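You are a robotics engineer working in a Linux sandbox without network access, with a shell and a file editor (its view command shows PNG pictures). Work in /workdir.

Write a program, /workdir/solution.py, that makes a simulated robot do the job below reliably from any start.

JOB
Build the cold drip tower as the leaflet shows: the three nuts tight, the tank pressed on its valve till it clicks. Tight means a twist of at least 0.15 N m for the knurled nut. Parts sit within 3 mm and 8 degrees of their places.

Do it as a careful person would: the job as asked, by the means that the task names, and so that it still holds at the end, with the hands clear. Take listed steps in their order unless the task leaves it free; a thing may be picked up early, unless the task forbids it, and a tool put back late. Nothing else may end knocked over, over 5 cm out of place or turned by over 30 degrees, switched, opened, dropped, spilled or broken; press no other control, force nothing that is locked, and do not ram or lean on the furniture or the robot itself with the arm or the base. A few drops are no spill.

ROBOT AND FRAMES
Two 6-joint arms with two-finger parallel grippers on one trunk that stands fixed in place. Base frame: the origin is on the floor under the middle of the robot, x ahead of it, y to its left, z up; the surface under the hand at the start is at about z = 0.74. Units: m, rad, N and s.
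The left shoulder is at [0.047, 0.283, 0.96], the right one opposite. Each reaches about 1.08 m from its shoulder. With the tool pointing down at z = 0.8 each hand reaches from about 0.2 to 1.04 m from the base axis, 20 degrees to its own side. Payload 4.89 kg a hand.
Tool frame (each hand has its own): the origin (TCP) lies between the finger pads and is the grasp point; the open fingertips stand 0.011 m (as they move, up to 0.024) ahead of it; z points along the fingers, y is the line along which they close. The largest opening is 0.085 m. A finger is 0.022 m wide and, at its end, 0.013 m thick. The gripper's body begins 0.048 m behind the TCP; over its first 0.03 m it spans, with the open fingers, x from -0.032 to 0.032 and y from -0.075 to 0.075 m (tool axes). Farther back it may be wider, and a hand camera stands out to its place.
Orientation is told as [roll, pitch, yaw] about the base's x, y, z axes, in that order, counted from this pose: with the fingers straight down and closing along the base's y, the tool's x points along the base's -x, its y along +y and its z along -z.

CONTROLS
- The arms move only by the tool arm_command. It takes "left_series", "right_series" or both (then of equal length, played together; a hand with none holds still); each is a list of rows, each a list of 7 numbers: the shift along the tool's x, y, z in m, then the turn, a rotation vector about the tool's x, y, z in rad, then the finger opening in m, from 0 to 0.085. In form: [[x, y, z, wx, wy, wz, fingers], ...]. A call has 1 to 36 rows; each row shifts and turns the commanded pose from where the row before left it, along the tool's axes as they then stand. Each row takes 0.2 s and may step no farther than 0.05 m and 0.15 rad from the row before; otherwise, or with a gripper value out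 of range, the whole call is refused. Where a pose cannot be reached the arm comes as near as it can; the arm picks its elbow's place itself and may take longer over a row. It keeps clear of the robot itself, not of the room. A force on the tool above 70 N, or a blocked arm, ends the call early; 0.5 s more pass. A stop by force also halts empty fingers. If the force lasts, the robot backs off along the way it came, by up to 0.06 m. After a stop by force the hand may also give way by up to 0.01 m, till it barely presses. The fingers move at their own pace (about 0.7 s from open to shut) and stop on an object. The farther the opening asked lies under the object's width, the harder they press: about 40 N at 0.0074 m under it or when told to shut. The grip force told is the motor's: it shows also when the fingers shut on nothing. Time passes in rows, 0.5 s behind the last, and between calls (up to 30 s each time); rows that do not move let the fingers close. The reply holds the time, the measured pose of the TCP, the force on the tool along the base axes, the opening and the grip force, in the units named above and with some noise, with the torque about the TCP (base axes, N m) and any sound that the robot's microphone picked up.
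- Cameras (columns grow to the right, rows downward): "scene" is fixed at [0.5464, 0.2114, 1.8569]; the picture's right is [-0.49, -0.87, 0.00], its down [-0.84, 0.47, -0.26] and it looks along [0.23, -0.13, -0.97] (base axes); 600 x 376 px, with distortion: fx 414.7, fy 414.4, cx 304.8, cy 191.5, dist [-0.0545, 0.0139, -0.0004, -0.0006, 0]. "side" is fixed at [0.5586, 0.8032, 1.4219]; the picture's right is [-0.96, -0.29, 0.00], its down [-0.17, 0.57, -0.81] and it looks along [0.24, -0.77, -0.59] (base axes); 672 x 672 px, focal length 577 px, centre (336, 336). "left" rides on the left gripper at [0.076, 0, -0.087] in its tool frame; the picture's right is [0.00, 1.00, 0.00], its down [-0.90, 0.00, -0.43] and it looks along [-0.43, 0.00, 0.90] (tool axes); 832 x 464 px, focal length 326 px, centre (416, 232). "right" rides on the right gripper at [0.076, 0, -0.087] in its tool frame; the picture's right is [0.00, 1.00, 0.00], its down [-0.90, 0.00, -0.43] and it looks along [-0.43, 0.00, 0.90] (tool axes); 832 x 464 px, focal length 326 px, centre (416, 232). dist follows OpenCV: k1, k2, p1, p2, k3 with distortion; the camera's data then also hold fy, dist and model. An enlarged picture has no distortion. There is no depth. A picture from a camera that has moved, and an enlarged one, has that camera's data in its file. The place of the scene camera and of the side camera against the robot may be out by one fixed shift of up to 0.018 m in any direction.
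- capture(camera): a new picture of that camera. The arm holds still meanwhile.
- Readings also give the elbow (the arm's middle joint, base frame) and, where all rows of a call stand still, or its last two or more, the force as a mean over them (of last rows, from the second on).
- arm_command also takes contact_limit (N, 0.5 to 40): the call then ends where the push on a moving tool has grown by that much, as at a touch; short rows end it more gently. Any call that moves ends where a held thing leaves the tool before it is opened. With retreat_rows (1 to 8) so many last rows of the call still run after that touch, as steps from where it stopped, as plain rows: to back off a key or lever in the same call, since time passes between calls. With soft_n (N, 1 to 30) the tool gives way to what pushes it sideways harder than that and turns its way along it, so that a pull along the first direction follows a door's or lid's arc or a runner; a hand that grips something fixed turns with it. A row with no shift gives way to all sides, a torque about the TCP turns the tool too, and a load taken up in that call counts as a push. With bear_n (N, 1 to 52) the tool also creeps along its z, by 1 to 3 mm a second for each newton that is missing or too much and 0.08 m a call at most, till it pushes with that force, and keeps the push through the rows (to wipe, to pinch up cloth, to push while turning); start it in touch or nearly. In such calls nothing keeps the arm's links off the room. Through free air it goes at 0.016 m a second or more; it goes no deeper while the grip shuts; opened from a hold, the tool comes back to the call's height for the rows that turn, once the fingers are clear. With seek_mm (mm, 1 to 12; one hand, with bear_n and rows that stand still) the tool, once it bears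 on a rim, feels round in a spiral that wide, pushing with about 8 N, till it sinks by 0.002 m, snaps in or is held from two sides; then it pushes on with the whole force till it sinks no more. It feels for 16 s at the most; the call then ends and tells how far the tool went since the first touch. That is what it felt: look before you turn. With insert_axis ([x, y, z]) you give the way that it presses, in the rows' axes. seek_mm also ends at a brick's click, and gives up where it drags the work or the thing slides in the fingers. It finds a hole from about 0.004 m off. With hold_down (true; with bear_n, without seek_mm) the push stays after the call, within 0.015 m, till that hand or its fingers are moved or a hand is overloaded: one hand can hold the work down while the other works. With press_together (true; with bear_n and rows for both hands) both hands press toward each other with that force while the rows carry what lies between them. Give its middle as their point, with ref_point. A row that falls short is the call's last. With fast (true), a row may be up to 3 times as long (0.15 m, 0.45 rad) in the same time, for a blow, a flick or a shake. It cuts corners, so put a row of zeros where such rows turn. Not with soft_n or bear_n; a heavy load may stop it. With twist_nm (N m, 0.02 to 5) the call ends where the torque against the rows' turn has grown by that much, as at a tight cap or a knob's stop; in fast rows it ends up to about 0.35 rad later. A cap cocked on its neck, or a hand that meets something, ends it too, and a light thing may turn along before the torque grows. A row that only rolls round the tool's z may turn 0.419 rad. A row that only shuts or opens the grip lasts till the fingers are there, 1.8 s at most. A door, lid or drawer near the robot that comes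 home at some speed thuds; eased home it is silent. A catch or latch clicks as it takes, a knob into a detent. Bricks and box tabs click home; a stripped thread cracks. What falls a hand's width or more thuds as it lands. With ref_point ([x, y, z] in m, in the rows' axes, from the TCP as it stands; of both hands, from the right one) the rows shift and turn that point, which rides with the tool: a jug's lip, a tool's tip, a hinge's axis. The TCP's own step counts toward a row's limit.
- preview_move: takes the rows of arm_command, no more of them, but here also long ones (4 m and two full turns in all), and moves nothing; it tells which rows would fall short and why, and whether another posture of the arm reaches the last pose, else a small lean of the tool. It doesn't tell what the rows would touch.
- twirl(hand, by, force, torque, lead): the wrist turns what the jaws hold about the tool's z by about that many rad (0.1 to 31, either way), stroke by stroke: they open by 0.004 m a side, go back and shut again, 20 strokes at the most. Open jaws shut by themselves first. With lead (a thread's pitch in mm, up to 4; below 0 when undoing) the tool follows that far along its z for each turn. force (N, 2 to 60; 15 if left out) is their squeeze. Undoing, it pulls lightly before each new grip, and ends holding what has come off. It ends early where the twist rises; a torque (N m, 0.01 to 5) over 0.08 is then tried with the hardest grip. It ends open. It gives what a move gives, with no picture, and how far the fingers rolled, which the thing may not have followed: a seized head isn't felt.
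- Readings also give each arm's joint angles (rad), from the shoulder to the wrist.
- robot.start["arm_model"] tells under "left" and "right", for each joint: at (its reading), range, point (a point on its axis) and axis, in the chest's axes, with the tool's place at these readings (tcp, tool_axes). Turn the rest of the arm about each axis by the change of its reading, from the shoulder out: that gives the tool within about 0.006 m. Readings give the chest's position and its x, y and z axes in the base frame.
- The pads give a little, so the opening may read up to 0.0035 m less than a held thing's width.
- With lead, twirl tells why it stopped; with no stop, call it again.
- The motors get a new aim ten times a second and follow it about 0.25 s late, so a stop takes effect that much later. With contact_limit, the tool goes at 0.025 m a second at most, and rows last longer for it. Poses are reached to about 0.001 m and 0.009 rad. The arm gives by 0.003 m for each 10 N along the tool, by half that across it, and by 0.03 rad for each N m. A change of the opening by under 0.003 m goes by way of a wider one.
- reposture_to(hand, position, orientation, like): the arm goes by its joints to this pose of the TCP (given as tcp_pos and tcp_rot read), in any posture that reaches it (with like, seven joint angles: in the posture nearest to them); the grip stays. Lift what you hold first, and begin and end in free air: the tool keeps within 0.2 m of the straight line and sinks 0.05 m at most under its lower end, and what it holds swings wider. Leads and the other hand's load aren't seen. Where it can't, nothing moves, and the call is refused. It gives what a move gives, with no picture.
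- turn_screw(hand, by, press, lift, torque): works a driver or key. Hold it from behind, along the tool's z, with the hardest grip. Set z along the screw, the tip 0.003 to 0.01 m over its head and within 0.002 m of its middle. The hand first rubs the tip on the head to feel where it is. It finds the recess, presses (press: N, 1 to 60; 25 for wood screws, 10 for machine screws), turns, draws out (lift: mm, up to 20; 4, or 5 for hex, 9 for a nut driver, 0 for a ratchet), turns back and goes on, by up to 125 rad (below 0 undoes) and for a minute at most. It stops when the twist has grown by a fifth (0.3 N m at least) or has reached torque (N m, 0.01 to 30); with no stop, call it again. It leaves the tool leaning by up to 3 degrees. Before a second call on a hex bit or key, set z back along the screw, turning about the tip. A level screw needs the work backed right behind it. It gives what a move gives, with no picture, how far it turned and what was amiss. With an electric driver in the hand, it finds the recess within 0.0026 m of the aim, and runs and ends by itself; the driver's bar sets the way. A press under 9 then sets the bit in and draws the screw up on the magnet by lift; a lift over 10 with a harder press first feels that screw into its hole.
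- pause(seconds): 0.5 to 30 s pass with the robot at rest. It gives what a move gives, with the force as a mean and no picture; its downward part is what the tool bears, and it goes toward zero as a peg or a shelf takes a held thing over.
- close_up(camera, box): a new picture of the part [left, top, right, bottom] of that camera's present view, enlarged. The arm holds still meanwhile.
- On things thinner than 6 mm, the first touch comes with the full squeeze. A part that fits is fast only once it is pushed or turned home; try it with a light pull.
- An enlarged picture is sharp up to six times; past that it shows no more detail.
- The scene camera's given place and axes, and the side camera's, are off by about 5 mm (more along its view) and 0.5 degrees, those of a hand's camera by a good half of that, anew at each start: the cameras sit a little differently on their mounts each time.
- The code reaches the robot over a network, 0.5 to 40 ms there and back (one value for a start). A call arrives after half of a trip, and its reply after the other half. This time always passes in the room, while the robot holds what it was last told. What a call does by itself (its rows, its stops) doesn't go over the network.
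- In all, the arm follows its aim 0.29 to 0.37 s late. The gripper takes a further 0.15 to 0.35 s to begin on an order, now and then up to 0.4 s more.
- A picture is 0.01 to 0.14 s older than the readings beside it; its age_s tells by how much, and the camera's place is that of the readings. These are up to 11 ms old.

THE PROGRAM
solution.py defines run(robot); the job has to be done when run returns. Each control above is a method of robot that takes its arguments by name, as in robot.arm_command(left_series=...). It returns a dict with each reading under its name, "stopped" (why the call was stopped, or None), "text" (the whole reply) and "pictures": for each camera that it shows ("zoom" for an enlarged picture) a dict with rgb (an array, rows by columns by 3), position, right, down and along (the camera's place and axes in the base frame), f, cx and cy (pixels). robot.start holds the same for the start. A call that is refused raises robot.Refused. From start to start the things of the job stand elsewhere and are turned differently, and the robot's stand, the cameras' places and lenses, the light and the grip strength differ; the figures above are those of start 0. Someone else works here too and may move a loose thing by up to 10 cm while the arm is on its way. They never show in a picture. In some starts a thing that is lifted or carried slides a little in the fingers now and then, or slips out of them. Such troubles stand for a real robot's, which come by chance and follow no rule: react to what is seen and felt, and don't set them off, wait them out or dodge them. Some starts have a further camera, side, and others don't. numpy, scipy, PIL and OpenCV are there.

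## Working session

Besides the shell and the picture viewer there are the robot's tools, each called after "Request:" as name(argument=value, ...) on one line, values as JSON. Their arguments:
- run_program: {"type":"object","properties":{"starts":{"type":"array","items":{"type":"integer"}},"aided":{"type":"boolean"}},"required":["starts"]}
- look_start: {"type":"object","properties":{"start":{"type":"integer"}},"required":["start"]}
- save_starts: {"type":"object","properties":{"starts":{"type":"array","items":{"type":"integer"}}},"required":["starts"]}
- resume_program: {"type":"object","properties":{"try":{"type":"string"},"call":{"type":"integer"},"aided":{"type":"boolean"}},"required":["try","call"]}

Start 0 reads:
time_s: 0.0
left_tcp_pos: [0.5048, 0.244, 1.0879]
left_tcp_rot: [0.0, 0.0, 0.0]
left_wrist_force: [0.3, -0.7, 1.1]
left_wrist_torque: [-0.01, -0.02, 0.01]
left_finger_gap: 0.0854
left_finger_force: 0.0
left_joint angles: [0.093, -0.068, 0.0, 1.778, 1.709, 1.571, 0.093]
left_elbow: [0.0295, 0.4159, 1.3842]
right_tcp_pos: [0.62, -0.2664, 1.0251]
right_tcp_rot: [0.0, 0.0, 0.0]
right_wrist_force: [-0.8, 0.1, -0.4]
right_wrist_torque: [-0.01, 0.01, 0.01]
right_finger_gap: 0.0855
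right_finger_force: 0.0
right_joint angles: [0.035, 0.209, 0.0, 1.642, 1.852, 1.571, 0.035]
right_elbow: [0.1474, -0.4118, 1.3764]
chest position: [-0.0, -0.0001, 0.96]
chest axes: [[1.0, 0.0, 0.0], [0.0, 1.0, 0.0], [0.0, 0.0, 1.0]]
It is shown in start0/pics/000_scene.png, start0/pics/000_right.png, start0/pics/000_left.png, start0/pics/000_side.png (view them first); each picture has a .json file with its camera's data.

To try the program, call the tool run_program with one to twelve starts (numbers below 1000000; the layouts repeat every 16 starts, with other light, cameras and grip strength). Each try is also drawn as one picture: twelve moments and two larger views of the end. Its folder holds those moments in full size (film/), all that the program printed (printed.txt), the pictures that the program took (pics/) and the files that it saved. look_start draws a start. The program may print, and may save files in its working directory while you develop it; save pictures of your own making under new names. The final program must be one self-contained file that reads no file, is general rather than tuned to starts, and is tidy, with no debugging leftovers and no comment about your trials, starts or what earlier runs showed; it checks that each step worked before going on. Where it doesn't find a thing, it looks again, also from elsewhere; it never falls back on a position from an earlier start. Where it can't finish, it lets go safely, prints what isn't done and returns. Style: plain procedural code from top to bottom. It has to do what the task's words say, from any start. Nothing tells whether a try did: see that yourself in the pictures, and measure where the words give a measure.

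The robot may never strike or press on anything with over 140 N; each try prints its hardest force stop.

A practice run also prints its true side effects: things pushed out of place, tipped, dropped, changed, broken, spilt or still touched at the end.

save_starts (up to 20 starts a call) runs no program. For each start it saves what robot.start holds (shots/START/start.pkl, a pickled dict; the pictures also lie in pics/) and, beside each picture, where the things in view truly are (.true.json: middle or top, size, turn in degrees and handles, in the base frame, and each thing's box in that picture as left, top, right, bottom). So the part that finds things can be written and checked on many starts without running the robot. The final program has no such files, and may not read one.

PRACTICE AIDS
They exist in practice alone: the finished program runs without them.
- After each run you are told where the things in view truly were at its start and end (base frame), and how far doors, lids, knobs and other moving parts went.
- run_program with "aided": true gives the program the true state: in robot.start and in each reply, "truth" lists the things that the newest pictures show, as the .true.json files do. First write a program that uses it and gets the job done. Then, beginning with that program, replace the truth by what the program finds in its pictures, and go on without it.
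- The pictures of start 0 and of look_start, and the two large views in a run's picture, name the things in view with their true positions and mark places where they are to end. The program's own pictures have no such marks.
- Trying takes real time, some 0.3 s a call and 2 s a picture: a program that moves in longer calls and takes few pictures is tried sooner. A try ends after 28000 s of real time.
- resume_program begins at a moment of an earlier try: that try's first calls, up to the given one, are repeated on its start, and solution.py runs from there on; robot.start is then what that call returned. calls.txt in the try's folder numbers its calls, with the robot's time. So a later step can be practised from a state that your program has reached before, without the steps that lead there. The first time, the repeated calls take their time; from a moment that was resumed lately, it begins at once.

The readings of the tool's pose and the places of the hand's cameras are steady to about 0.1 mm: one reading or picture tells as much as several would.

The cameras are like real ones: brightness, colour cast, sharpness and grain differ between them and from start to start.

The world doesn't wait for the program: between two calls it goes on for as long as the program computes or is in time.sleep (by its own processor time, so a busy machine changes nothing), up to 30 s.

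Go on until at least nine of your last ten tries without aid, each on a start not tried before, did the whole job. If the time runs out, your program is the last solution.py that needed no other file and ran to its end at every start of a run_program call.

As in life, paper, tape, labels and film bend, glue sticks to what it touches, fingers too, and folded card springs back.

```bash
cd /workdir; ls -laR . | head -50; cat start0/pics/*.json; nproc; free -g; python3 -c "import numpy, scipy, cv2, PIL; print(numpy.__version__, scipy.__version__, cv2.__version__, PIL.__version__)"; python3 --version
```

```text
.:
total 16
drwxr-xr-x  4 agent agent 4096 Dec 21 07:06 .
drwxr-xr-x 22 root  root  4096 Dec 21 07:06 ..
drwxr-xr-x  2 agent agent 4096 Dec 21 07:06 pics
drwxr-xr-x  3 agent agent 4096 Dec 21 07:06 start0

./pics:
total 8
drwxr-xr-x 2 agent agent 4096 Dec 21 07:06 .
drwxr-xr-x 4 agent agent 4096 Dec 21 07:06 ..

./start0:
total 12
drwxr-xr-x 3 agent agent 4096 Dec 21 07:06 .
drwxr-xr-x 4 agent agent 4096 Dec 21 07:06 ..
drwxr-xr-x 2 agent agent 4096 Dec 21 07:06 pics

./start0/pics:
total 1896
drwxr-xr-x 2 agent agent   4096 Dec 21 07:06 .
drwxr-xr-x 3 agent agent   4096 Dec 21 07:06 ..
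-rw-r--r-- 1 agent agent    196 Jan  1  1970 000_left.json
-rw-r--r-- 1 agent agent 503689 Jan  1  1970 000_left.png
-rw-r--r-- 1 agent agent    196 Jan  1  1970 000_right.json
-rw-r--r-- 1 agent agent 464479 Jan  1  1970 000_right.png
-rw-r--r-- 1 agent agent    277 Jan  1  1970 000_scene.json
-rw-r--r-- 1 agent agent 318641 Jan  1  1970 000_scene.png
-rw-r--r-- 1 agent agent    196 Jan  1  1970 000_side.json
-rw-r--r-- 1 agent agent 624448 Jan  1  1970 000_side.png
{"position": [0.4282, 0.2444, 1.1743], "right": [0.0009, 1.0, 0.0001], "down": [0.9027, -0.0008, 0.4304], "along": [0.4304, -0.0003, -0.9027], "f": 326.4, "cx": 416.0, "cy": 232.0, "age_s": 0.026}{"position": [0.5432, -0.266, 1.1113], "right": [0.0005, 1.0, 0.0002], "down": [0.9026, -0.0006, 0.4305], "along": [0.4305, -0.0001, -0.9026], "f": 326.4, "cx": 416.0, "cy": 232.0, "age_s": 0.041}{"position": [0.5464, 0.2114, 1.8569], "right": [-0.4917, -0.8708, 0.0], "down": [-0.8412, 0.475, -0.2584], "along": [0.2251, -0.1271, -0.966], "f": 414.7, "cx": 304.8, "cy": 191.5, "fy": 414.4, "dist": [-0.0545, 0.0139, -0.0004, -0.0006, 0], "model": "radial", "age_s": 0.043}{"position": [0.5586, 0.8032, 1.4219], "right": [-0.9564, -0.2922, 0.0], "down": [-0.1733, 0.5673, -0.8051], "along": [0.2352, -0.77, -0.5931], "f": 577.4, "cx": 336.0, "cy": 336.0, "age_s": 0.03}2
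               total        used        free      shared  buff/cache   available
Mem:               3           0           3           0           0           3
Swap:              0           0           0
2.3.5 1.16.1 4.12.0 12.3.0
Python 3.13.15
```

View /workdir/start0/pics/000_scene.png

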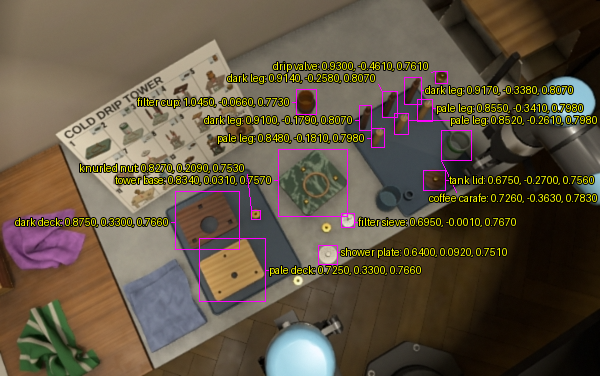

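View /workdir/start0/pics/000_side.png

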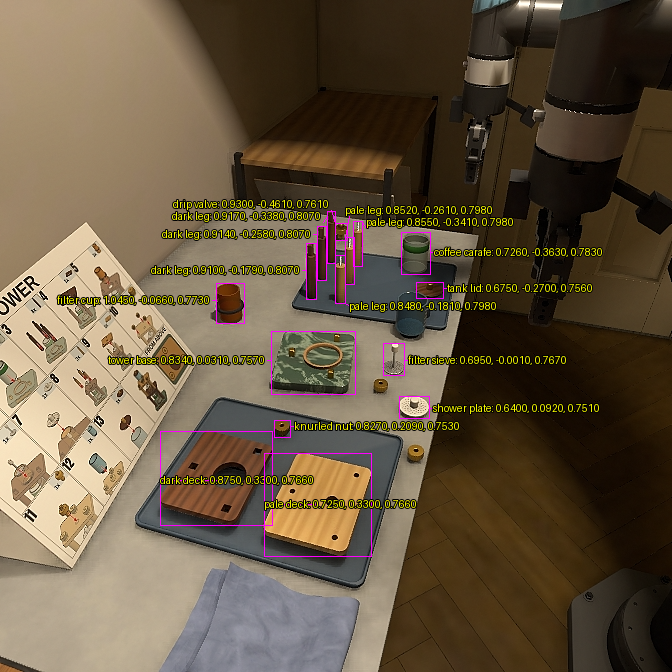

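View /workdir/start0/pics/000_left.png

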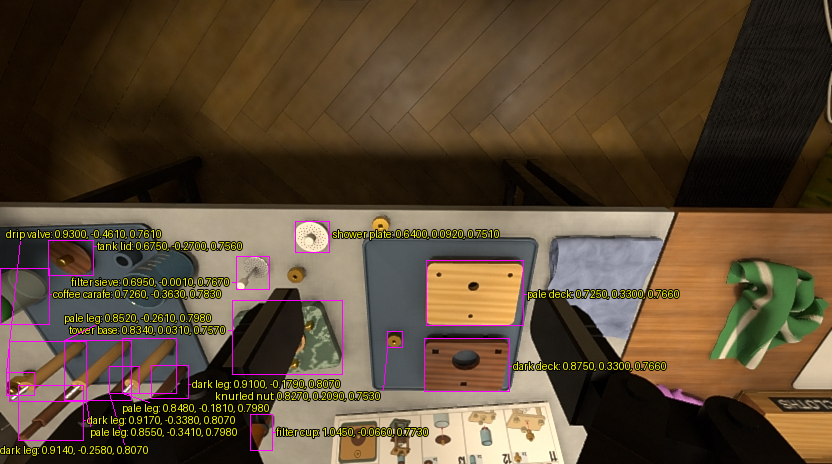

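View /workdir/start0/pics/000_right.png

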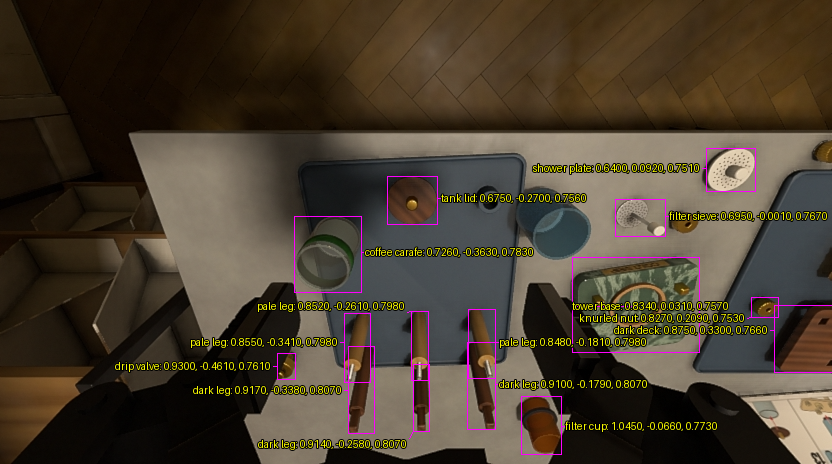

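Request:
save_starts(starts=[0,1,2,3,4,5,6,7,8,9,10,11,12,13,14,15])

```text
shots/0: start.pkl, pics/000_scene.true.json, pics/000_right.true.json, pics/000_left.true.json, pics/000_side.true.json
shots/1: start.pkl, pics/000_scene.true.json, pics/000_right.true.json, pics/000_left.true.json, pics/000_side.true.json
shots/2: start.pkl, pics/000_scene.true.json, pics/000_right.true.json, pics/000_left.true.json, pics/000_side.true.json
shots/3: start.pkl, pics/000_scene.true.json, pics/000_right.true.json, pics/000_left.true.json, pics/000_side.true.json
shots/4: start.pkl, pics/000_scene.true.json, pics/000_right.true.json, pics/000_left.true.json, pics/000_side.true.json
shots/5: start.pkl, pics/000_scene.true.json, pics/000_right.true.json, pics/000_left.true.json, pics/000_side.true.json
shots/6: start.pkl, pics/000_scene.true.json, pics/000_right.true.json, pics/000_left.true.json, pics/000_side.true.json
shots/7: start.pkl, pics/000_scene.true.json, pics/000_right.true.json, pics/000_left.true.json, pics/000_side.true.json
shots/8: start.pkl, pics/000_scene.true.json, pics/000_right.true.json, pics/000_left.true.json, pics/000_side.true.json
shots/9: start.pkl, pics/000_scene.true.json, pics/000_right.true.json, pics/000_left.true.json, pics/000_side.true.json
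shots/10: start.pkl, pics/000_scene.true.json, pics/000_right.true.json, pics/000_left.true.json, pics/000_side.true.json
shots/11: start.pkl, pics/000_scene.true.json, pics/000_right.true.json, pics/000_left.true.json, pics/000_side.true.json
shots/12: start.pkl, pics/000_scene.true.json, pics/000_right.true.json, pics/000_left.true.json, pics/000_side.true.json
shots/13: start.pkl, pics/000_scene.true.json, pics/000_right.true.json, pics/000_left.true.json, pics/000_side.true.json
shots/14: start.pkl, pics/000_scene.true.json, pics/000_right.true.json, pics/000_left.true.json, pics/000_side.true.json
shots/15: start.pkl, pics/000_scene.true.json, pics/000_right.true.json, pics/000_left.true.json, pics/000_side.true.json
```

```bash
cd /workdir; ls shots/0 shots/0/pics; cat shots/0/pics/000_scene.true.json; echo; python3 -c "
import pickle
d=pickle.load(open('shots/0/start.pkl','rb'))
for k,v in d.items():
    if k=='pictures':
        for kk,vv in v.items(): print(kk,{a:(b if a!='rgb' else b.shape) for a,b in vv.items()})
    else: print(k,':',v)
"
```

```text
shots/0:
pics
start.pkl

shots/0/pics:
000_left.json
000_left.png
000_left.true.json
000_right.json
000_right.png
000_right.true.json
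000_scene.json
000_scene.png
000_scene.true.json
000_side.json
000_side.png
000_side.true.json
{"time_s": 0.0, "things": [{"name": "tower base", "centre": [0.834, 0.031, 0.757], "size": [0.15, 0.135, 0.034], "yaw": -79.0, "tilt": 0, "foot_top_z": [0.74, 0.774], "box": [278, 149, 347, 216]}, {"name": "dark leg", "centre": [0.91, -0.179, 0.807], "size": [0.02, 0.02, 0.124], "yaw": -88.0, "tilt": 0, "foot_top_z": [0.745, 0.869], "box": [359, 105, 371, 130]}, {"name": "pale leg", "centre": [0.848, -0.181, 0.798], "size": [0.02, 0.02, 0.107], "yaw": -88.0, "tilt": 0, "foot_top_z": [0.745, 0.852], "box": [371, 128, 384, 147]}, {"name": "dark leg", "centre": [0.914, -0.258, 0.807], "size": [0.02, 0.02, 0.124], "yaw": -88.0, "tilt": 0, "foot_top_z": [0.745, 0.869], "box": [382, 91, 397, 117]}, {"name": "pale leg", "centre": [0.852, -0.261, 0.798], "size": [0.02, 0.02, 0.107], "yaw": -88.0, "tilt": 0, "foot_top_z": [0.745, 0.852], "box": [394, 113, 408, 134]}, {"name": "dark leg", "centre": [0.917, -0.338, 0.807], "size": [0.02, 0.02, 0.124], "yaw": -88.0, "tilt": 0, "foot_top_z": [0.745, 0.869], "box": [404, 77, 421, 104]}, {"name": "pale leg", "centre": [0.855, -0.341, 0.798], "size": [0.02, 0.02, 0.107], "yaw": -88.0, "tilt": 0, "foot_top_z": [0.745, 0.852], "box": [417, 99, 432, 121]}, {"name": "dark deck", "centre": [0.875, 0.33, 0.766], "size": [0.138, 0.112, 0.01], "yaw": -90.0, "tilt": 0, "foot_top_z": [0.761, 0.771], "box": [175, 191, 239, 249]}, {"name": "pale deck", "centre": [0.725, 0.33, 0.766], "size": [0.138, 0.112, 0.01], "yaw": -90.0, "tilt": 0, "foot_top_z": [0.761, 0.771], "box": [199, 238, 265, 301]}, {"name": "coffee carafe", "centre": [0.726, -0.363, 0.783], "size": [0.058, 0.058, 0.076], "yaw": -49.0, "tilt": 0, "foot_top_z": [0.745, 0.821], "box": [441, 130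, 471, 160]}, {"name": "filter cup", "centre": [1.045, -0.066, 0.773], "size": [0.056, 0.056, 0.066], "yaw": -162.0, "tilt": 0, "foot_top_z": [0.74, 0.806], "box": [296, 89, 316, 114]}, {"name": "filter sieve", "centre": [0.695, -0.001, 0.767], "size": [0.038, 0.038, 0.054], "yaw": -128.0, "tilt": 0, "foot_top_z": [0.74, 0.794], "box": [341, 213, 354, 227]}, {"name": "shower plate", "centre": [0.64, 0.092, 0.751], "size": [0.049, 0.049, 0.023], "yaw": 161.0, "tilt": 0, "foot_top_z": [0.74, 0.763], "box": [318, 245, 337, 264]}, {"name": "drip valve", "centre": [0.93, -0.461, 0.761], "size": [0.032, 0.032, 0.042], "yaw": -33.0, "tilt": 0, "foot_top_z": [0.74, 0.782], "box": [435, 71, 447, 83]}, {"name": "tank lid", "centre": [0.675, -0.27, 0.756], "size": [0.059, 0.059, 0.023], "yaw": 45.0, "tilt": 0, "foot_top_z": [0.745, 0.768], "box": [423, 170, 445, 190]}, {"name": "knurled nut", "centre": [0.827, 0.209, 0.753], "size": [0.024, 0.024, 0.016], "yaw": 39.0, "tilt": 0, "foot_top_z": [0.745, 0.761], "box": [251, 210, 260, 219]}]}
stopped : None
text : time_s: 0.0
left_tcp_pos: [0.5048, 0.244, 1.0879]
left_tcp_rot: [0.0, 0.0, 0.0]
left_wrist_force: [0.3, -0.7, 1.1]
left_wrist_torque: [-0.01, -0.02, 0.01]
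left_finger_gap: 0.0854
left_finger_force: 0.0
left_joint angles: [0.093, -0.068, 0.0, 1.778, 1.709, 1.571, 0.093]
left_elbow: [0.0295, 0.4159, 1.3842]
right_tcp_pos: [0.62, -0.2664, 1.0251]
right_tcp_rot: [0.0, 0.0, 0.0]
right_wrist_force: [-0.8, 0.1, -0.4]
right_wrist_torque: [-0.01, 0.01, 0.01]
right_finger_gap: 0.0855
right_finger_force: 0.0
right_joint angles: [0.035, 0.209, 0.0, 1.642, 1.852, 1.571, 0.035]
right_elbow: [0.1474, -0.4118, 1.3764]
chest position: [-0.0, -0.0001, 0.96]
chest axes: [[1.0, 0.0, 0.0], [0.0, 1.0, 0.0], [0.0, 0.0, 1.0]]
time_s : 0.0
left_tcp_pos : [0.5048, 0.244, 1.0879]
left_tcp_rot : [0.0, 0.0, 0.0]
left_wrist_force : [0.3, -0.7, 1.1]
left_wrist_torque : [-0.01, -0.02, 0.01]
left_finger_gap : 0.0854
left_finger_force : 0.0
left_joint angles : [0.093, -0.068, 0.0, 1.778, 1.709, 1.571, 0.093]
left_elbow : [0.0295, 0.4159, 1.3842]
right_tcp_pos : [0.62, -0.2664, 1.0251]
right_tcp_rot : [0.0, 0.0, 0.0]
right_wrist_force : [-0.8, 0.1, -0.4]
right_wrist_torque : [-0.01, 0.01, 0.01]
right_finger_gap : 0.0855
right_finger_force : 0.0
right_joint angles : [0.035, 0.209, 0.0, 1.642, 1.852, 1.571, 0.035]
right_elbow : [0.1474, -0.4118, 1.3764]
chest position : [-0.0, -0.0001, 0.96]
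chest axes : [[1.0, 0.0, 0.0], [0.0, 1.0, 0.0], [0.0, 0.0, 1.0]]
scene {'position': array([0.5464, 0.2114, 1.8569]), 'right': array([-0.4917, -0.8708,  0.    ]), 'down': array([-0.8412,  0.475 , -0.2584]), 'along': array([ 0.2251, -0.1271, -0.966 ]), 'f': 414.7, 'cx': 304.8, 'cy': 191.5, 'fy': 414.4, 'dist': array([-0.0545,  0.0139, -0.0004, -0.0006,  0.    ]), 'model': 'radial', 'age_s': 0.043, 'rgb': (376, 600, 3)}
right {'position': array([ 0.5432, -0.266 ,  1.1113]), 'right': array([5.e-04, 1.e+00, 2.e-04]), 'down': array([ 9.026e-01, -6.000e-04,  4.305e-01]), 'along': array([ 4.305e-01, -1.000e-04, -9.026e-01]), 'f': 326.4, 'cx': 416.0, 'cy': 232.0, 'age_s': 0.041, 'rgb': (464, 832, 3)}
left {'position': array([0.4282, 0.2444, 1.1743]), 'right': array([9.e-04, 1.e+00, 1.e-04]), 'down': array([ 9.027e-01, -8.000e-04,  4.304e-01]), 'along': array([ 4.304e-01, -3.000e-04, -9.027e-01]), 'f': 326.4, 'cx': 416.0, 'cy': 232.0, 'age_s': 0.026, 'rgb': (464, 832, 3)}
side {'position': array([0.5586, 0.8032, 1.4219]), 'right': array([-0.9564, -0.2922,  0.    ]), 'down': array([-0.1733,  0.5673, -0.8051]), 'along': array([ 0.2352, -0.77  , -0.5931]), 'f': 577.4, 'cx': 336.0, 'cy': 336.0, 'age_s': 0.03, 'rgb': (672, 672, 3)}
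arm_model : {'left': {'at': [0.09285, -0.06877, 0.0, 1.77779, 1.70903, 1.5708, 0.09285], 'range': [[-2.96706, 2.96706], [-1.65806, 1.95477], [0.0, 0.0], [0.03491, 2.86234], [-1.15192, 4.76475], [-2.96706, 2.96706], [-3.05433, 3.05433]], 'point': [[0.06, 0.42, 0.0], [0.0472, 0.2826, 0.0], [0.0472, 0.2826, 0.0], [0.0303, 0.4157, 0.424], [0.4169, 0.3797, 0.37], [0.4051, 0.2533, 0.37], [0.5047, 0.244, 0.27]], 'axis': [[0.0, 0.0, -1.0], [0.0928, 0.9957, 0.0], [0.0, 0.0, 0.0], [0.0928, 0.9957, 0.0], [-0.0928, -0.9957, 0.0], [0.9957, -0.0928, 0.0], [0.0, 0.0001, 1.0]], 'slides': [False, False, False, False, False, False, False], 'tcp': [0.5047, 0.244, 0.1279], 'tool_axes': [[-1.0, 0.0001, 0.0], [0.0001, 1.0, -0.0001], [0.0, -0.0001, -1.0]]}, 'right': {'at': [0.03508, 0.20944, 0.0, 1.64201, 1.85145, 1.5708, 0.03508], 'range': [[-2.96706, 2.96706], [-1.65806, 1.95477], [0.0, 0.0], [0.03491, 2.86234], [-1.15192, 4.76475], [-2.96706, 2.96706], [-3.05433, 3.05433]], 'point': [[0.06, -0.42, 0.0], [0.0552, -0.2821, 0.0], [0.0552, -0.2821, 0.0], [0.1481, -0.4099, 0.4157], [0.5245, -0.3967, 0.3071], [0.5201, -0.2698, 0.3071], [0.62, -0.2663, 0.2071]], 'axis': [[0.0, 0.0, 1.0], [-0.0351, 0.9994, 0.0], [0.0, 0.0, 0.0], [-0.0351, 0.9994, 0.0], [0.0351, -0.9994, 0.0], [-0.9994, -0.0351, 0.0], [0.0, -0.0001, -1.0]], 'slides': [False, False, False, False, False, False, False], 'tcp': [0.62, -0.2663, 0.0651], 'tool_axes': [[-1.0, 0.0, 0.0], [0.0, 1.0, -0.0001], [0.0, -0.0001, -1.0]]}}
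```

```bash
cd /workdir; python3 -c "
import json,glob
for s in range(16):
    seen={}
    for f in sorted(glob.glob(f'shots/{s}/pics/*.true.json')):
        for t in json.load(open(f))['things']:
            seen[(t['name'],tuple(t['centre']))]=t
    print('START',s)
    for k,t in sorted(seen.items()):
        print('  ',t['name'],t['centre'],t['size'],t['yaw'],t['tilt'],t['foot_top_z'],{a:b for a,b in t.items() if a not in ('name','centre','size','yaw','tilt','foot_top_z','box')})
" | head -90
python3 -c "
from PIL import Image
ims=[Image.open(f'/workdir/shots/{s}/pics/000_scene.png') for s in range(16)]
print([i.size for i in ims])
for k in range(2):
    W=Image.new('RGB',(1800,376*3))
    for i in range(9 if k==0 else 7):
        W.paste(ims[i+9*k],((i%3)*600,(i//3)*376))
    W.save(f'/workdir/pics/scenes{k}.png')
"
```

```text
START 0
   coffee carafe [0.726, -0.363, 0.783] [0.058, 0.058, 0.076] -49.0 0 [0.745, 0.821] {}
   dark deck [0.875, 0.33, 0.766] [0.138, 0.112, 0.01] -90.0 0 [0.761, 0.771] {}
   dark leg [0.91, -0.179, 0.807] [0.02, 0.02, 0.124] -88.0 0 [0.745, 0.869] {}
   dark leg [0.914, -0.258, 0.807] [0.02, 0.02, 0.124] -88.0 0 [0.745, 0.869] {}
   dark leg [0.917, -0.338, 0.807] [0.02, 0.02, 0.124] -88.0 0 [0.745, 0.869] {}
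   drip valve [0.93, -0.461, 0.761] [0.032, 0.032, 0.042] -33.0 0 [0.74, 0.782] {}
   filter cup [1.045, -0.066, 0.773] [0.056, 0.056, 0.066] -162.0 0 [0.74, 0.806] {}
   filter sieve [0.695, -0.001, 0.767] [0.038, 0.038, 0.054] -128.0 0 [0.74, 0.794] {}
   knurled nut [0.827, 0.209, 0.753] [0.024, 0.024, 0.016] 39.0 0 [0.745, 0.761] {}
   pale deck [0.725, 0.33, 0.766] [0.138, 0.112, 0.01] -90.0 0 [0.761, 0.771] {}
   pale leg [0.848, -0.181, 0.798] [0.02, 0.02, 0.107] -88.0 0 [0.745, 0.852] {}
   pale leg [0.852, -0.261, 0.798] [0.02, 0.02, 0.107] -88.0 0 [0.745, 0.852] {}
   pale leg [0.855, -0.341, 0.798] [0.02, 0.02, 0.107] -88.0 0 [0.745, 0.852] {}
   shower plate [0.64, 0.092, 0.751] [0.049, 0.049, 0.023] 161.0 0 [0.74, 0.763] {}
   tank lid [0.675, -0.27, 0.756] [0.059, 0.059, 0.023] 45.0 0 [0.745, 0.768] {}
   tower base [0.834, 0.031, 0.757] [0.15, 0.135, 0.034] -79.0 0 [0.74, 0.774] {}
START 1
   coffee carafe [1.026, -0.245, 0.778] [0.058, 0.058, 0.076] -41.0 0 [0.74, 0.816] {}
   dark deck [0.875, 0.38, 0.766] [0.138, 0.112, 0.01] -90.0 0 [0.761, 0.771] {}
   dark leg [0.928, -0.295, 0.807] [0.02, 0.02, 0.124] -90.0 0 [0.745, 0.869] {}
   dark leg [0.928, -0.215, 0.807] [0.02, 0.02, 0.124] -90.0 0 [0.745, 0.869] {}
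   dark leg [0.928, -0.135, 0.807] [0.02, 0.02, 0.124] -90.0 0 [0.745, 0.869] {}
   drip valve [0.984, 0.01, 0.761] [0.032, 0.032, 0.042] -30.0 0 [0.74, 0.782] {}
   filter cup [0.669, -0.299, 0.778] [0.056, 0.056, 0.066] 75.0 0 [0.745, 0.811] {}
   filter sieve [0.61, -0.095, 0.767] [0.038, 0.038, 0.054] 139.0 0 [0.74, 0.794] {}
   knurled nut [0.971, 0.287, 0.75] [0.024, 0.024, 0.016] 44.0 16 [0.738, 0.762] {}
   pale deck [0.725, 0.38, 0.766] [0.138, 0.112, 0.01] -90.0 0 [0.761, 0.771] {}
   pale leg [0.866, -0.295, 0.798] [0.02, 0.02, 0.107] -90.0 0 [0.745, 0.852] {}
   pale leg [0.866, -0.215, 0.798] [0.02, 0.02, 0.107] -90.0 0 [0.745, 0.852] {}
   pale leg [0.866, -0.135, 0.798] [0.02, 0.02, 0.107] -90.0 0 [0.745, 0.852] {}
   shower plate [0.803, 0.19, 0.751] [0.049, 0.049, 0.023] 149.0 0 [0.74, 0.763] {}
   tank lid [0.779, -0.304, 0.756] [0.059, 0.059, 0.023] 7.0 0 [0.745, 0.768] {}
   tower base [0.842, 0.03, 0.757] [0.15, 0.135, 0.034] 147.0 0 [0.74, 0.774] {}
START 2
   coffee carafe [0.785, -0.353, 0.783] [0.058, 0.058, 0.076] -90.0 0 [0.745, 0.821] {}
   dark deck [0.894, 0.325, 0.766] [0.138, 0.112, 0.01] -89.0 0 [0.761, 0.771] {}
   dark leg [0.928, -0.345, 0.807] [0.02, 0.02, 0.124] -90.0 0 [0.745, 0.869] {}
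   dark leg [0.928, -0.265, 0.807] [0.02, 0.02, 0.124] -90.0 0 [0.745, 0.869] {}
   dark leg [0.928, -0.185, 0.807] [0.02, 0.02, 0.124] -90.0 0 [0.745, 0.869] {}
   drip valve [0.67, -0.094, 0.761] [0.032, 0.032, 0.042] 133.0 0 [0.74, 0.782] {}
   filter cup [1.099, -0.274, 0.773] [0.056, 0.056, 0.066] -12.0 0 [0.74, 0.806] {}
   filter sieve [0.814, -0.497, 0.767] [0.038, 0.038, 0.054] -57.0 0 [0.74, 0.794] {}
   knurled nut [0.68, -0.003, 0.748] [0.024, 0.024, 0.016] 11.0 0 [0.74, 0.756] {}
   pale deck [0.745, 0.322, 0.766] [0.138, 0.112, 0.01] -89.0 0 [0.761, 0.771] {}
   pale leg [0.866, -0.345, 0.798] [0.02, 0.02, 0.107] -90.0 0 [0.745, 0.852] {}
   pale leg [0.866, -0.265, 0.798] [0.02, 0.02, 0.107] -90.0 0 [0.745, 0.852] {}
   pale leg [0.866, -0.185, 0.798] [0.02, 0.02, 0.107] -90.0 0 [0.745, 0.852] {}
   shower plate [0.683, 0.087, 0.751] [0.049, 0.049, 0.023] 160.0 0 [0.74, 0.763] {}
   tank lid [0.724, -0.25, 0.756] [0.059, 0.059, 0.023] 37.0 0 [0.745, 0.768] {}
   tower base [0.858, 0.033, 0.757] [0.15, 0.135, 0.034] -50.0 0 [0.74, 0.774] {}
START 3
   coffee carafe [0.774, -0.285, 0.783] [0.058, 0.058, 0.076] 19.0 0 [0.745, 0.821] {}
   dark deck [0.875, 0.33, 0.766] [0.138, 0.112, 0.01] -90.0 0 [0.761, 0.771] {}
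   dark leg [0.928, -0.345, 0.807] [0.02, 0.02, 0.124] -90.0 0 [0.745, 0.869] {}
   dark leg [0.928, -0.265, 0.807] [0.02, 0.02, 0.124] -90.0 0 [0.745, 0.869] {}
   dark leg [0.928, -0.185, 0.807] [0.02, 0.02, 0.124] -90.0 0 [0.745, 0.869] {}
   drip valve [0.682, -0.006, 0.761] [0.032, 0.032, 0.042] -151.0 0 [0.74, 0.782] {}
   filter cup [1.032, -0.421, 0.773] [0.056, 0.056, 0.066] 152.0 0 [0.74, 0.806] {}
   filter sieve [0.788, -0.505, 0.767] [0.038, 0.038, 0.054] 34.0 0 [0.74, 0.794] {}
   knurled nut [0.798, 0.142, 0.748] [0.024, 0.024, 0.016] -89.0 0 [0.74, 0.756] {}
   pale deck [0.725, 0.33, 0.766] [0.138, 0.112, 0.01] -90.0 0 [0.761, 0.771] {}
   pale leg [0.866, -0.345, 0.798] [0.02, 0.02, 0.107] -90.0 0 [0.745, 0.852] {}
   pale leg [0.866, -0.265, 0.798] [0.02, 0.02, 0.107] -90.0 0 [0.745, 0.852] {}
   pale leg [0.866, -0.185, 0.798] [0.02, 0.02, 0.107] -90.0 0 [0.745, 0.852] {}
   shower plate [0.738, 0.207, 0.756] [0.049, 0.049, 0.023] 127.0 0 [0.745, 0.768] {}
   tank lid [0.641, -0.429, 0.751] [0.059, 0.059, 0.023] -149.0 0 [0.74, 0.763] {}
   tower base [0.842, 0.006, 0.757] [0.15, 0.135, 0.034] 160.0 0 [0.74, 0.774] {}
START 4
   coffee carafe [0.86, -0.406, 0.778] [0.058, 0.058, 0.076] -137.0 0 [0.74, 0.816] {}
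   dark deck [0.875, 0.38, 0.766] [0.138, 0.112, 0.01] -90.0 0 [0.761, 0.771] {}
   dark leg [0.928, -0.295, 0.807] [0.02, 0.02, 0.124] -90.0 0 [0.745, 0.869] {}
   dark leg [0.928, -0.215, 0.807] [0.02, 0.02, 0.124] -90.0 0 [0.745, 0.869] {}
   dark leg [0.928, -0.135, 0.807] [0.02, 0.02, 0.124] -90.0 0 [0.745, 0.869] {}
   drip valve [0.656, -0.026, 0.761] [0.032, 0.032, 0.042] 44.0 0 [0.74, 0.782] {}
   filter cup [1.064, -0.23, 0.773] [0.056, 0.056, 0.066] 157.0 0 [0.74, 0.806] {}
   filter sieve [0.676, -0.302, 0.772] [0.038, 0.038, 0.054] -152.0 0 [0.745, 0.799] {}
   knurled nut [1.001, 0.019, 0.748] [0.024, 0.024, 0.016] -5.0 0 [0.74, 0.756] {}
   pale deck [0.725, 0.38, 0.766] [0.138, 0.112, 0.01] -90.0 0 [0.761, 0.771] {}
   pale leg [0.866, -0.295, 0.798] [0.02, 0.02, 0.107] -90.0 0 [0.745, 0.852] {}
   pale leg [0.866, -0.215, 0.798] [0.02, 0.02, 0.107] -90.0 0 [0.745, 0.852] {}
   pale leg [0.866, -0.135, 0.798] [0.02, 0.02, 0.107] -90.0 0 [0.745, 0.852] {}
   shower plate [0.929, 0.182, 0.751] [0.049, 0.049, 0.023] -67.0 0 [0.74, 0.763] {}
   tank lid [0.758, -0.434, 0.751] [0.059, 0.059, 0.023] 83.0 0 [0.74, 0.763] {}
   tower base [0.791, 0.033, 0.757] [0.15, 0.135, 0.034] -102.0 0 [0.74, 0.774] {}
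START 5
   coffee carafe [0.801, -0.272, 0.783] [0.058, 0.058, 0.076] 42.0 0 [0.745, 0.821] {}
   dark deck [0.872, 0.324, 0.766] [0.138, 0.112, 0.01] -91.0 0 [0.761, 0.771] {}
   dark leg [0.928, -0.345, 0.807] [0.02, 0.02, 0.124] -90.0 0 [0.745, 0.869] {}
   dark leg [0.928, -0.265, 0.807] [0.02, 0.02, 0.124] -90.0 0 [0.745, 0.869] {}
[(600, 376), (600, 376), (600, 376), (600, 376), (600, 376), (600, 376), (600, 376), (600, 376), (600, 376), (600, 376), (600, 376), (600, 376), (600, 376), (600, 376), (600, 376), (600, 376)]Traceback (most recent call last):
  File "<string>", line 10, in <module>
    print('  ',t['name'],t['centre'],t['size'],t['yaw'],t['tilt'],t['foot_top_z'],{a:b for a,b in t.items() if a not in ('name','centre','size','yaw','tilt','foot_top_z','box')})
    ~~~~~^^^^^^^^^^^^^^^^^^^^^^^^^^^^^^^^^^^^^^^^^^^^^^^^^^^^^^^^^^^^^^^^^^^^^^^^^^^^^^^^^^^^^^^^^^^^^^^^^^^^^^^^^^^^^^^^^^^^^^^^^^^^^^^^^^^^^^^^^^^^^^^^^^^^^^^^^^^^^^^^^^^^^^^^^
BrokenPipeError: [Errno 32] Broken pipe
```

View /workdir/pics/scenes0.png

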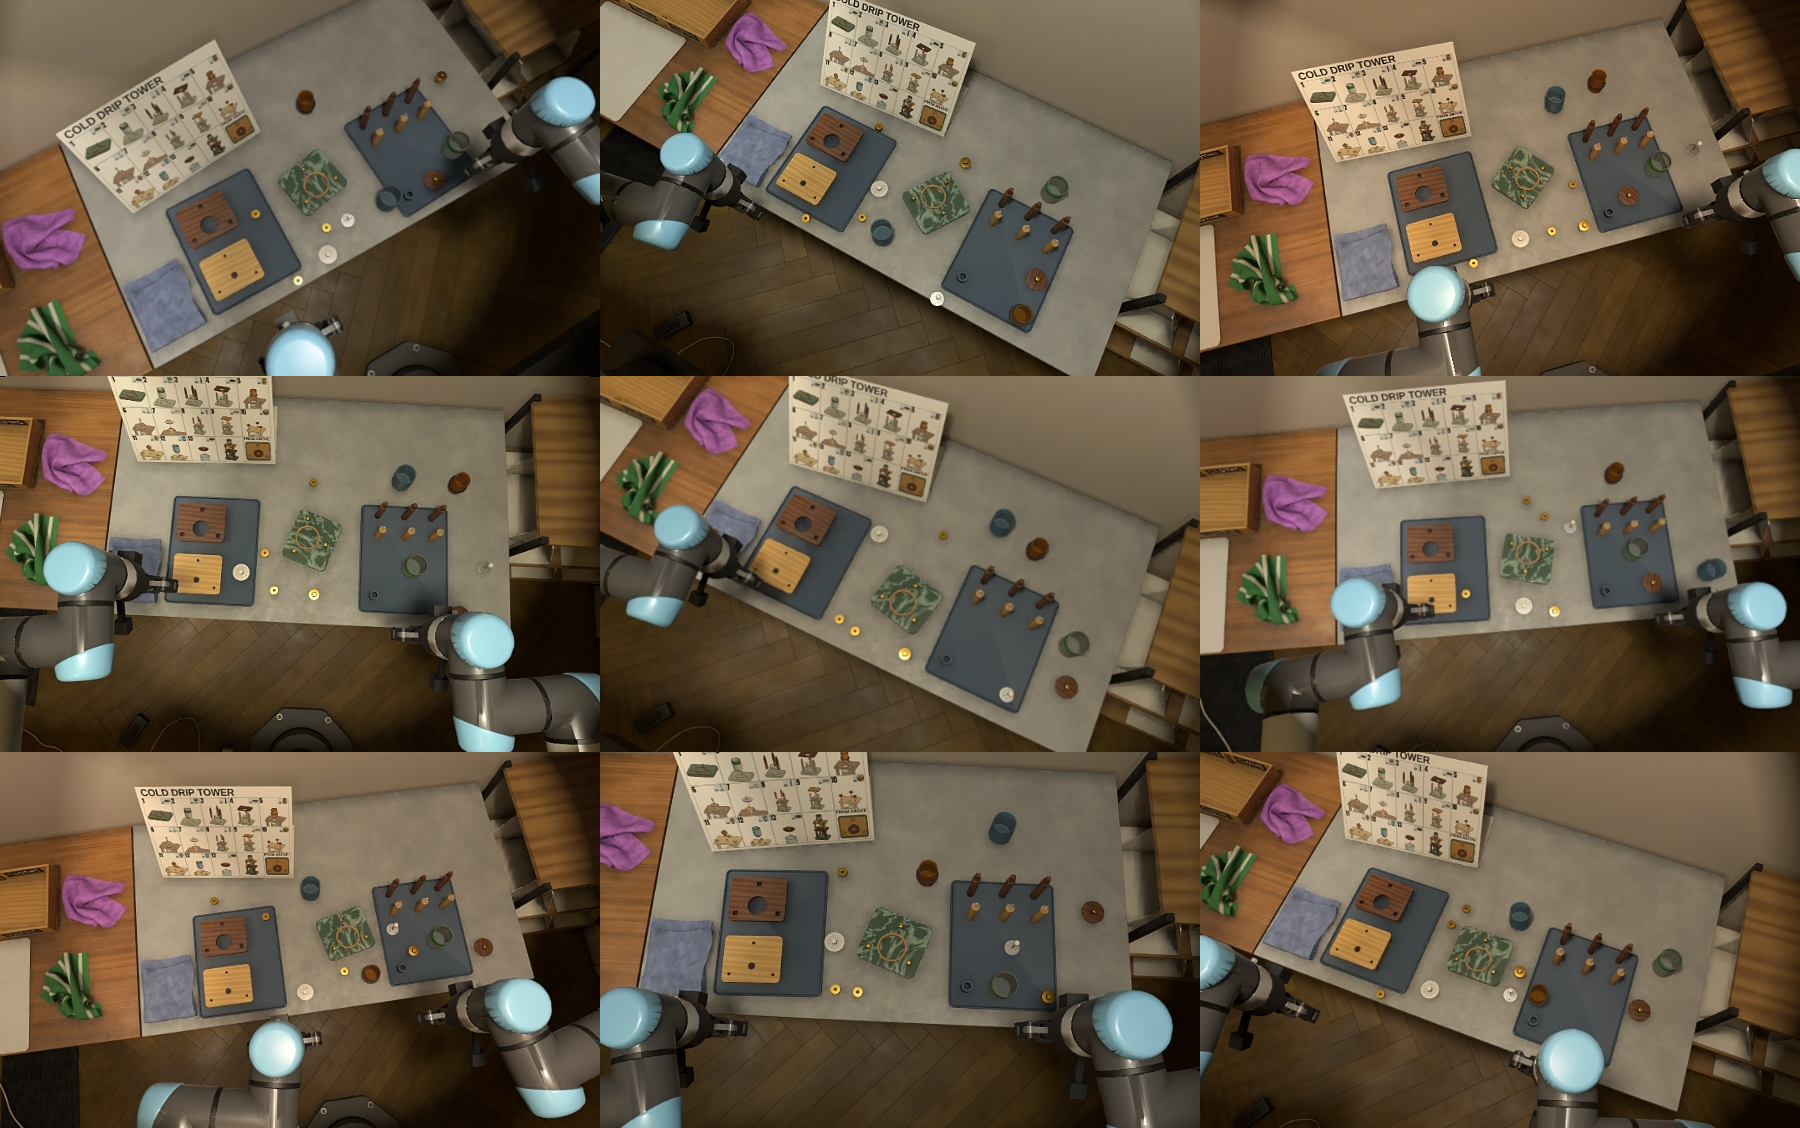

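View /workdir/pics/scenes1.png

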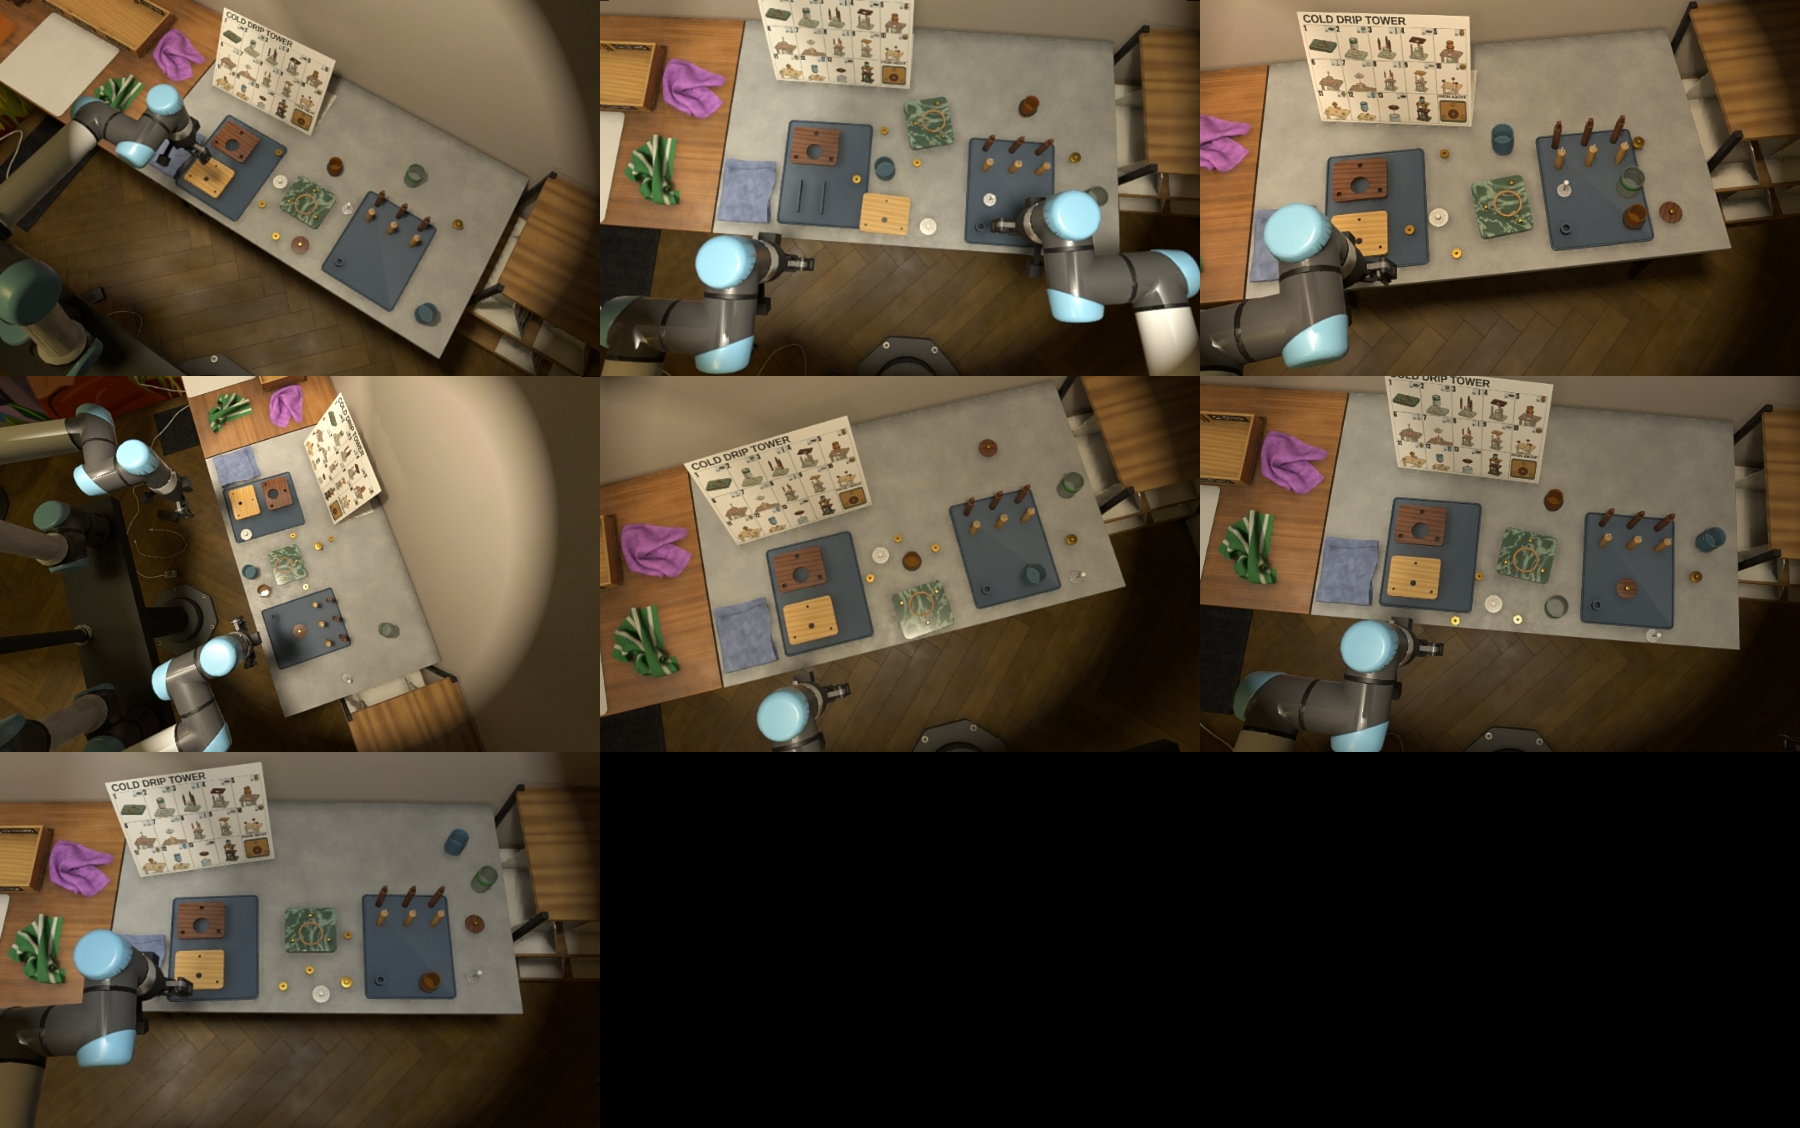

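```bash
mkdir -p /workdir/dev; cd /workdir; cat > solution.py <<'EOF'
import numpy as np
from scipy.spatial.transform import Rotation as Rot
R0 = np.diag([-1.0, 1.0, -1.0])
def rot_of(rpy): return Rot.from_euler('xyz', rpy).as_matrix() @ R0
def run(robot):
    st = robot.start
    def move(hand, p, rpy, gap=0.085):
        nonlocal st
        p0 = np.array(st[hand+'_tcp_pos']); Ra = rot_of(st[hand+'_tcp_rot']); Rb = rot_of(rpy)
        rv = Rot.from_matrix(Ra.T@Rb).as_rotvec()
        n = int(max(1, np.ceil(np.linalg.norm(np.array(p)-p0)/0.04), np.ceil(np.linalg.norm(rv)/0.14)))
        rows=[]
        for i in range(n):
            Ri = Ra@Rot.from_rotvec(rv*i/n).as_matrix()
            rows.append(list(Ri.T@(np.array(p)-p0)/n)+list(rv/n)+[gap])
        st = robot.arm_command(**{hand+'_series': rows})
        print(st['text'], list(st['pictures'].keys()))
    move('left', [0.80, 0.33, 1.12], [0, -0.35, 0])
    r = robot.capture(camera='left')
    print(r['text'])
    for box in ([216,100,616,400],[216,100,416,250],[416,100,616,250],[216,250,416,400],[416,250,616,400]):
        r = robot.close_up(camera='left', box=box)
        print(r['text'], {a:(b if a!='rgb' else b.shape) for a,b in r['pictures']['zoom'].items()})
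    r = robot.close_up(camera='scene', box=[50,30,270,220])
    print(r['text'], {a:(b if a!='rgb' else b.shape) for a,b in r['pictures']['zoom'].items()})
EOF
```

```text
(no output)
```

Request:
run_program(starts=[0], aided=true)

```text
start 0: the program ran to its end; ended at 3 s after 8 calls; force stops 0; side effects: none; picture: runs/002_start0/film.png
truly, at the start (base frame, m): tower base middle [0.834, 0.031, 0.757], turned -79.0 degrees; dark leg middle [0.91, -0.179, 0.807], turned -88.0 degrees; pale leg middle [0.848, -0.181, 0.798], turned -88.0 degrees; dark leg middle [0.914, -0.258, 0.807], turned -88.0 degrees; pale leg middle [0.852, -0.261, 0.798], turned -88.0 degrees; dark leg middle [0.917, -0.338, 0.807], turned -88.0 degrees; pale leg middle [0.855, -0.341, 0.798], turned -88.0 degrees; dark deck middle [0.875, 0.33, 0.766], turned -90.0 degrees; pale deck middle [0.725, 0.33, 0.766], turned -90.0 degrees; coffee carafe middle [0.726, -0.363, 0.783], turned -49.0 degrees; filter cup middle [1.045, -0.066, 0.773], turned -162.0 degrees; filter sieve middle [0.695, -0.001, 0.767], turned -128.0 degrees; shower plate middle [0.64, 0.092, 0.751], turned 161.0 degrees; drip valve middle [0.93, -0.461, 0.761], turned -33.0 degrees; tank lid middle [0.675, -0.27, 0.756], turned 45.0 degrees; knurled nut middle [0.827, 0.209, 0.753], turned 39.0 degrees
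truly, at the end (base frame, m): tower base middle [0.834, 0.031, 0.757], turned -79.0 degrees; dark leg middle [0.91, -0.179, 0.807], turned -88.0 degrees; pale leg middle [0.848, -0.181, 0.798], turned -88.0 degrees; dark leg middle [0.914, -0.258, 0.807], turned -88.0 degrees; pale leg middle [0.852, -0.261, 0.798], turned -88.0 degrees; dark leg middle [0.917, -0.338, 0.807], turned -88.0 degrees; pale leg middle [0.855, -0.341, 0.798], turned -88.0 degrees; dark deck middle [0.875, 0.33, 0.766], turned -90.0 degrees; pale deck middle [0.725, 0.33, 0.766], turned -90.0 degrees; coffee carafe middle [0.726, -0.363, 0.783], turned -49.0 degrees; filter cup middle [1.045, -0.066, 0.773], turned -162.0 degrees; filter sieve middle [0.695, -0.001, 0.767], turned -128.0 degrees; shower plate middle [0.64, 0.092, 0.751], turned 161.0 degrees; drip valve middle [0.93, -0.461, 0.761], turned -33.0 degrees; tank lid middle [0.675, -0.27, 0.756], turned 45.0 degrees; knurled nut middle [0.827, 0.209, 0.753], turned 39.0 degrees
-0.2, 0.1]
left_wrist_torque: [0.02, -0.02, -0.03]
left_finger_gap: 0.0854
left_finger_force: 0.1
left_joint angles: [-0.07, 0.403, 0.0, 1.262, 2.012, 1.546, -0.068]
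left_elbow: [0.2275, 0.4258, 1.3512]
right_tcp_pos: [0.6199, -0.2664, 1.0252]
right_tcp_rot: [0.0, 0.0, 0.0]
right_wrist_force: [0.3, -0.6, 0.1]
right_wrist_torque: [0.02, 0.01, 0.0]
right_finger_gap: 0.0855
right_finger_force: 0.0
right_joint angles: [0.035, 0.209, 0.0, 1.642, 1.852, 1.571, 0.035]
right_elbow: [0.1474, -0.4118, 1.3764]
left joints allow a turn about the tool's z of: [2.967, -2.967]
chest position: [-0.0, -0.0001, 0.96]
chest axes: [[1.0, 0.0, 0.0], [0.0, 1.0, 0.0001], [0.0, -0.0001, 1.0]] []
taken
1.55 times; it has an f, cx and cy of its own {'position': array([0.6999, 0.333 , 1.1751]), 'right': array([2.5e-03, 1.0e+00, 4.0e-04]), 'down': array([ 0.7008, -0.002 ,  0.7134]), 'along': array([ 0.7134, -0.0015, -0.7008]), 'f': 504.8, 'cx': 416.0, 'cy': 204.2, 'age_s': 0.023, 'rgb': (464, 832, 3)}
3.09 times; it has an f, cx and cy of its own {'position': array([0.7   , 0.3332, 1.175 ]), 'right': array([2.4e-03, 1.0e+00, 6.0e-04]), 'down': array([ 0.7004, -0.002 ,  0.7137]), 'along': array([ 0.7137, -0.0013, -0.7004]), 'f': 1009.6, 'cx': 725.3, 'cy': 408.3, 'age_s': 0.039, 'rgb': (464, 832, 3)}
3.09 times; it has an f, cx and cy of its own {'position': array([0.7   , 0.3333, 1.1749]), 'right': array([2.4e-03, 1.0e+00, 6.0e-04]), 'down': array([ 0.7002, -0.0021,  0.714 ]), 'along': array([ 0.714 , -0.0013, -0.7002]), 'f': 1009.6, 'cx': 106.7, 'cy': 408.3, 'age_s': 0.013, 'rgb': (464, 832, 3)}
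3.09 times; it has an f, cx and cy of its own {'position': array([0.7   , 0.3332, 1.1749]), 'right': array([2.5e-03, 1.0e+00, 5.0e-04]), 'down': array([ 0.6999, -0.0021,  0.7142]), 'along': array([ 0.7142, -0.0014, -0.6999]), 'f': 1009.6, 'cx': 725.3, 'cy': -55.7, 'age_s': 0.029, 'rgb': (464, 832, 3)}
3.09 times; it has an f, cx and cy of its own {'position': array([0.6999, 0.3332, 1.1752]), 'right': array([2.e-03, 1.e+00, 8.e-04]), 'down': array([ 0.6993, -0.002 ,  0.7149]), 'along': array([ 0.7149, -0.001 , -0.6993]), 'f': 1009.6, 'cx': 106.7, 'cy': -55.7, 'age_s': 0.013, 'rgb': (464, 832, 3)}
1.93 times; it has an f, cx and cy of its own {'position': array([0.5464, 0.2114, 1.8569]), 'right': array([-0.4917, -0.8708,  0.    ]), 'down': array([-0.8412,  0.475 , -0.2584]), 'along': array([ 0.2251, -0.1271, -0.966 ]), 'f': 801.5, 'cx': 586.0, 'cy': 320.2, 'age_s': 0.022, 'rgb': (377, 600, 3)}
```

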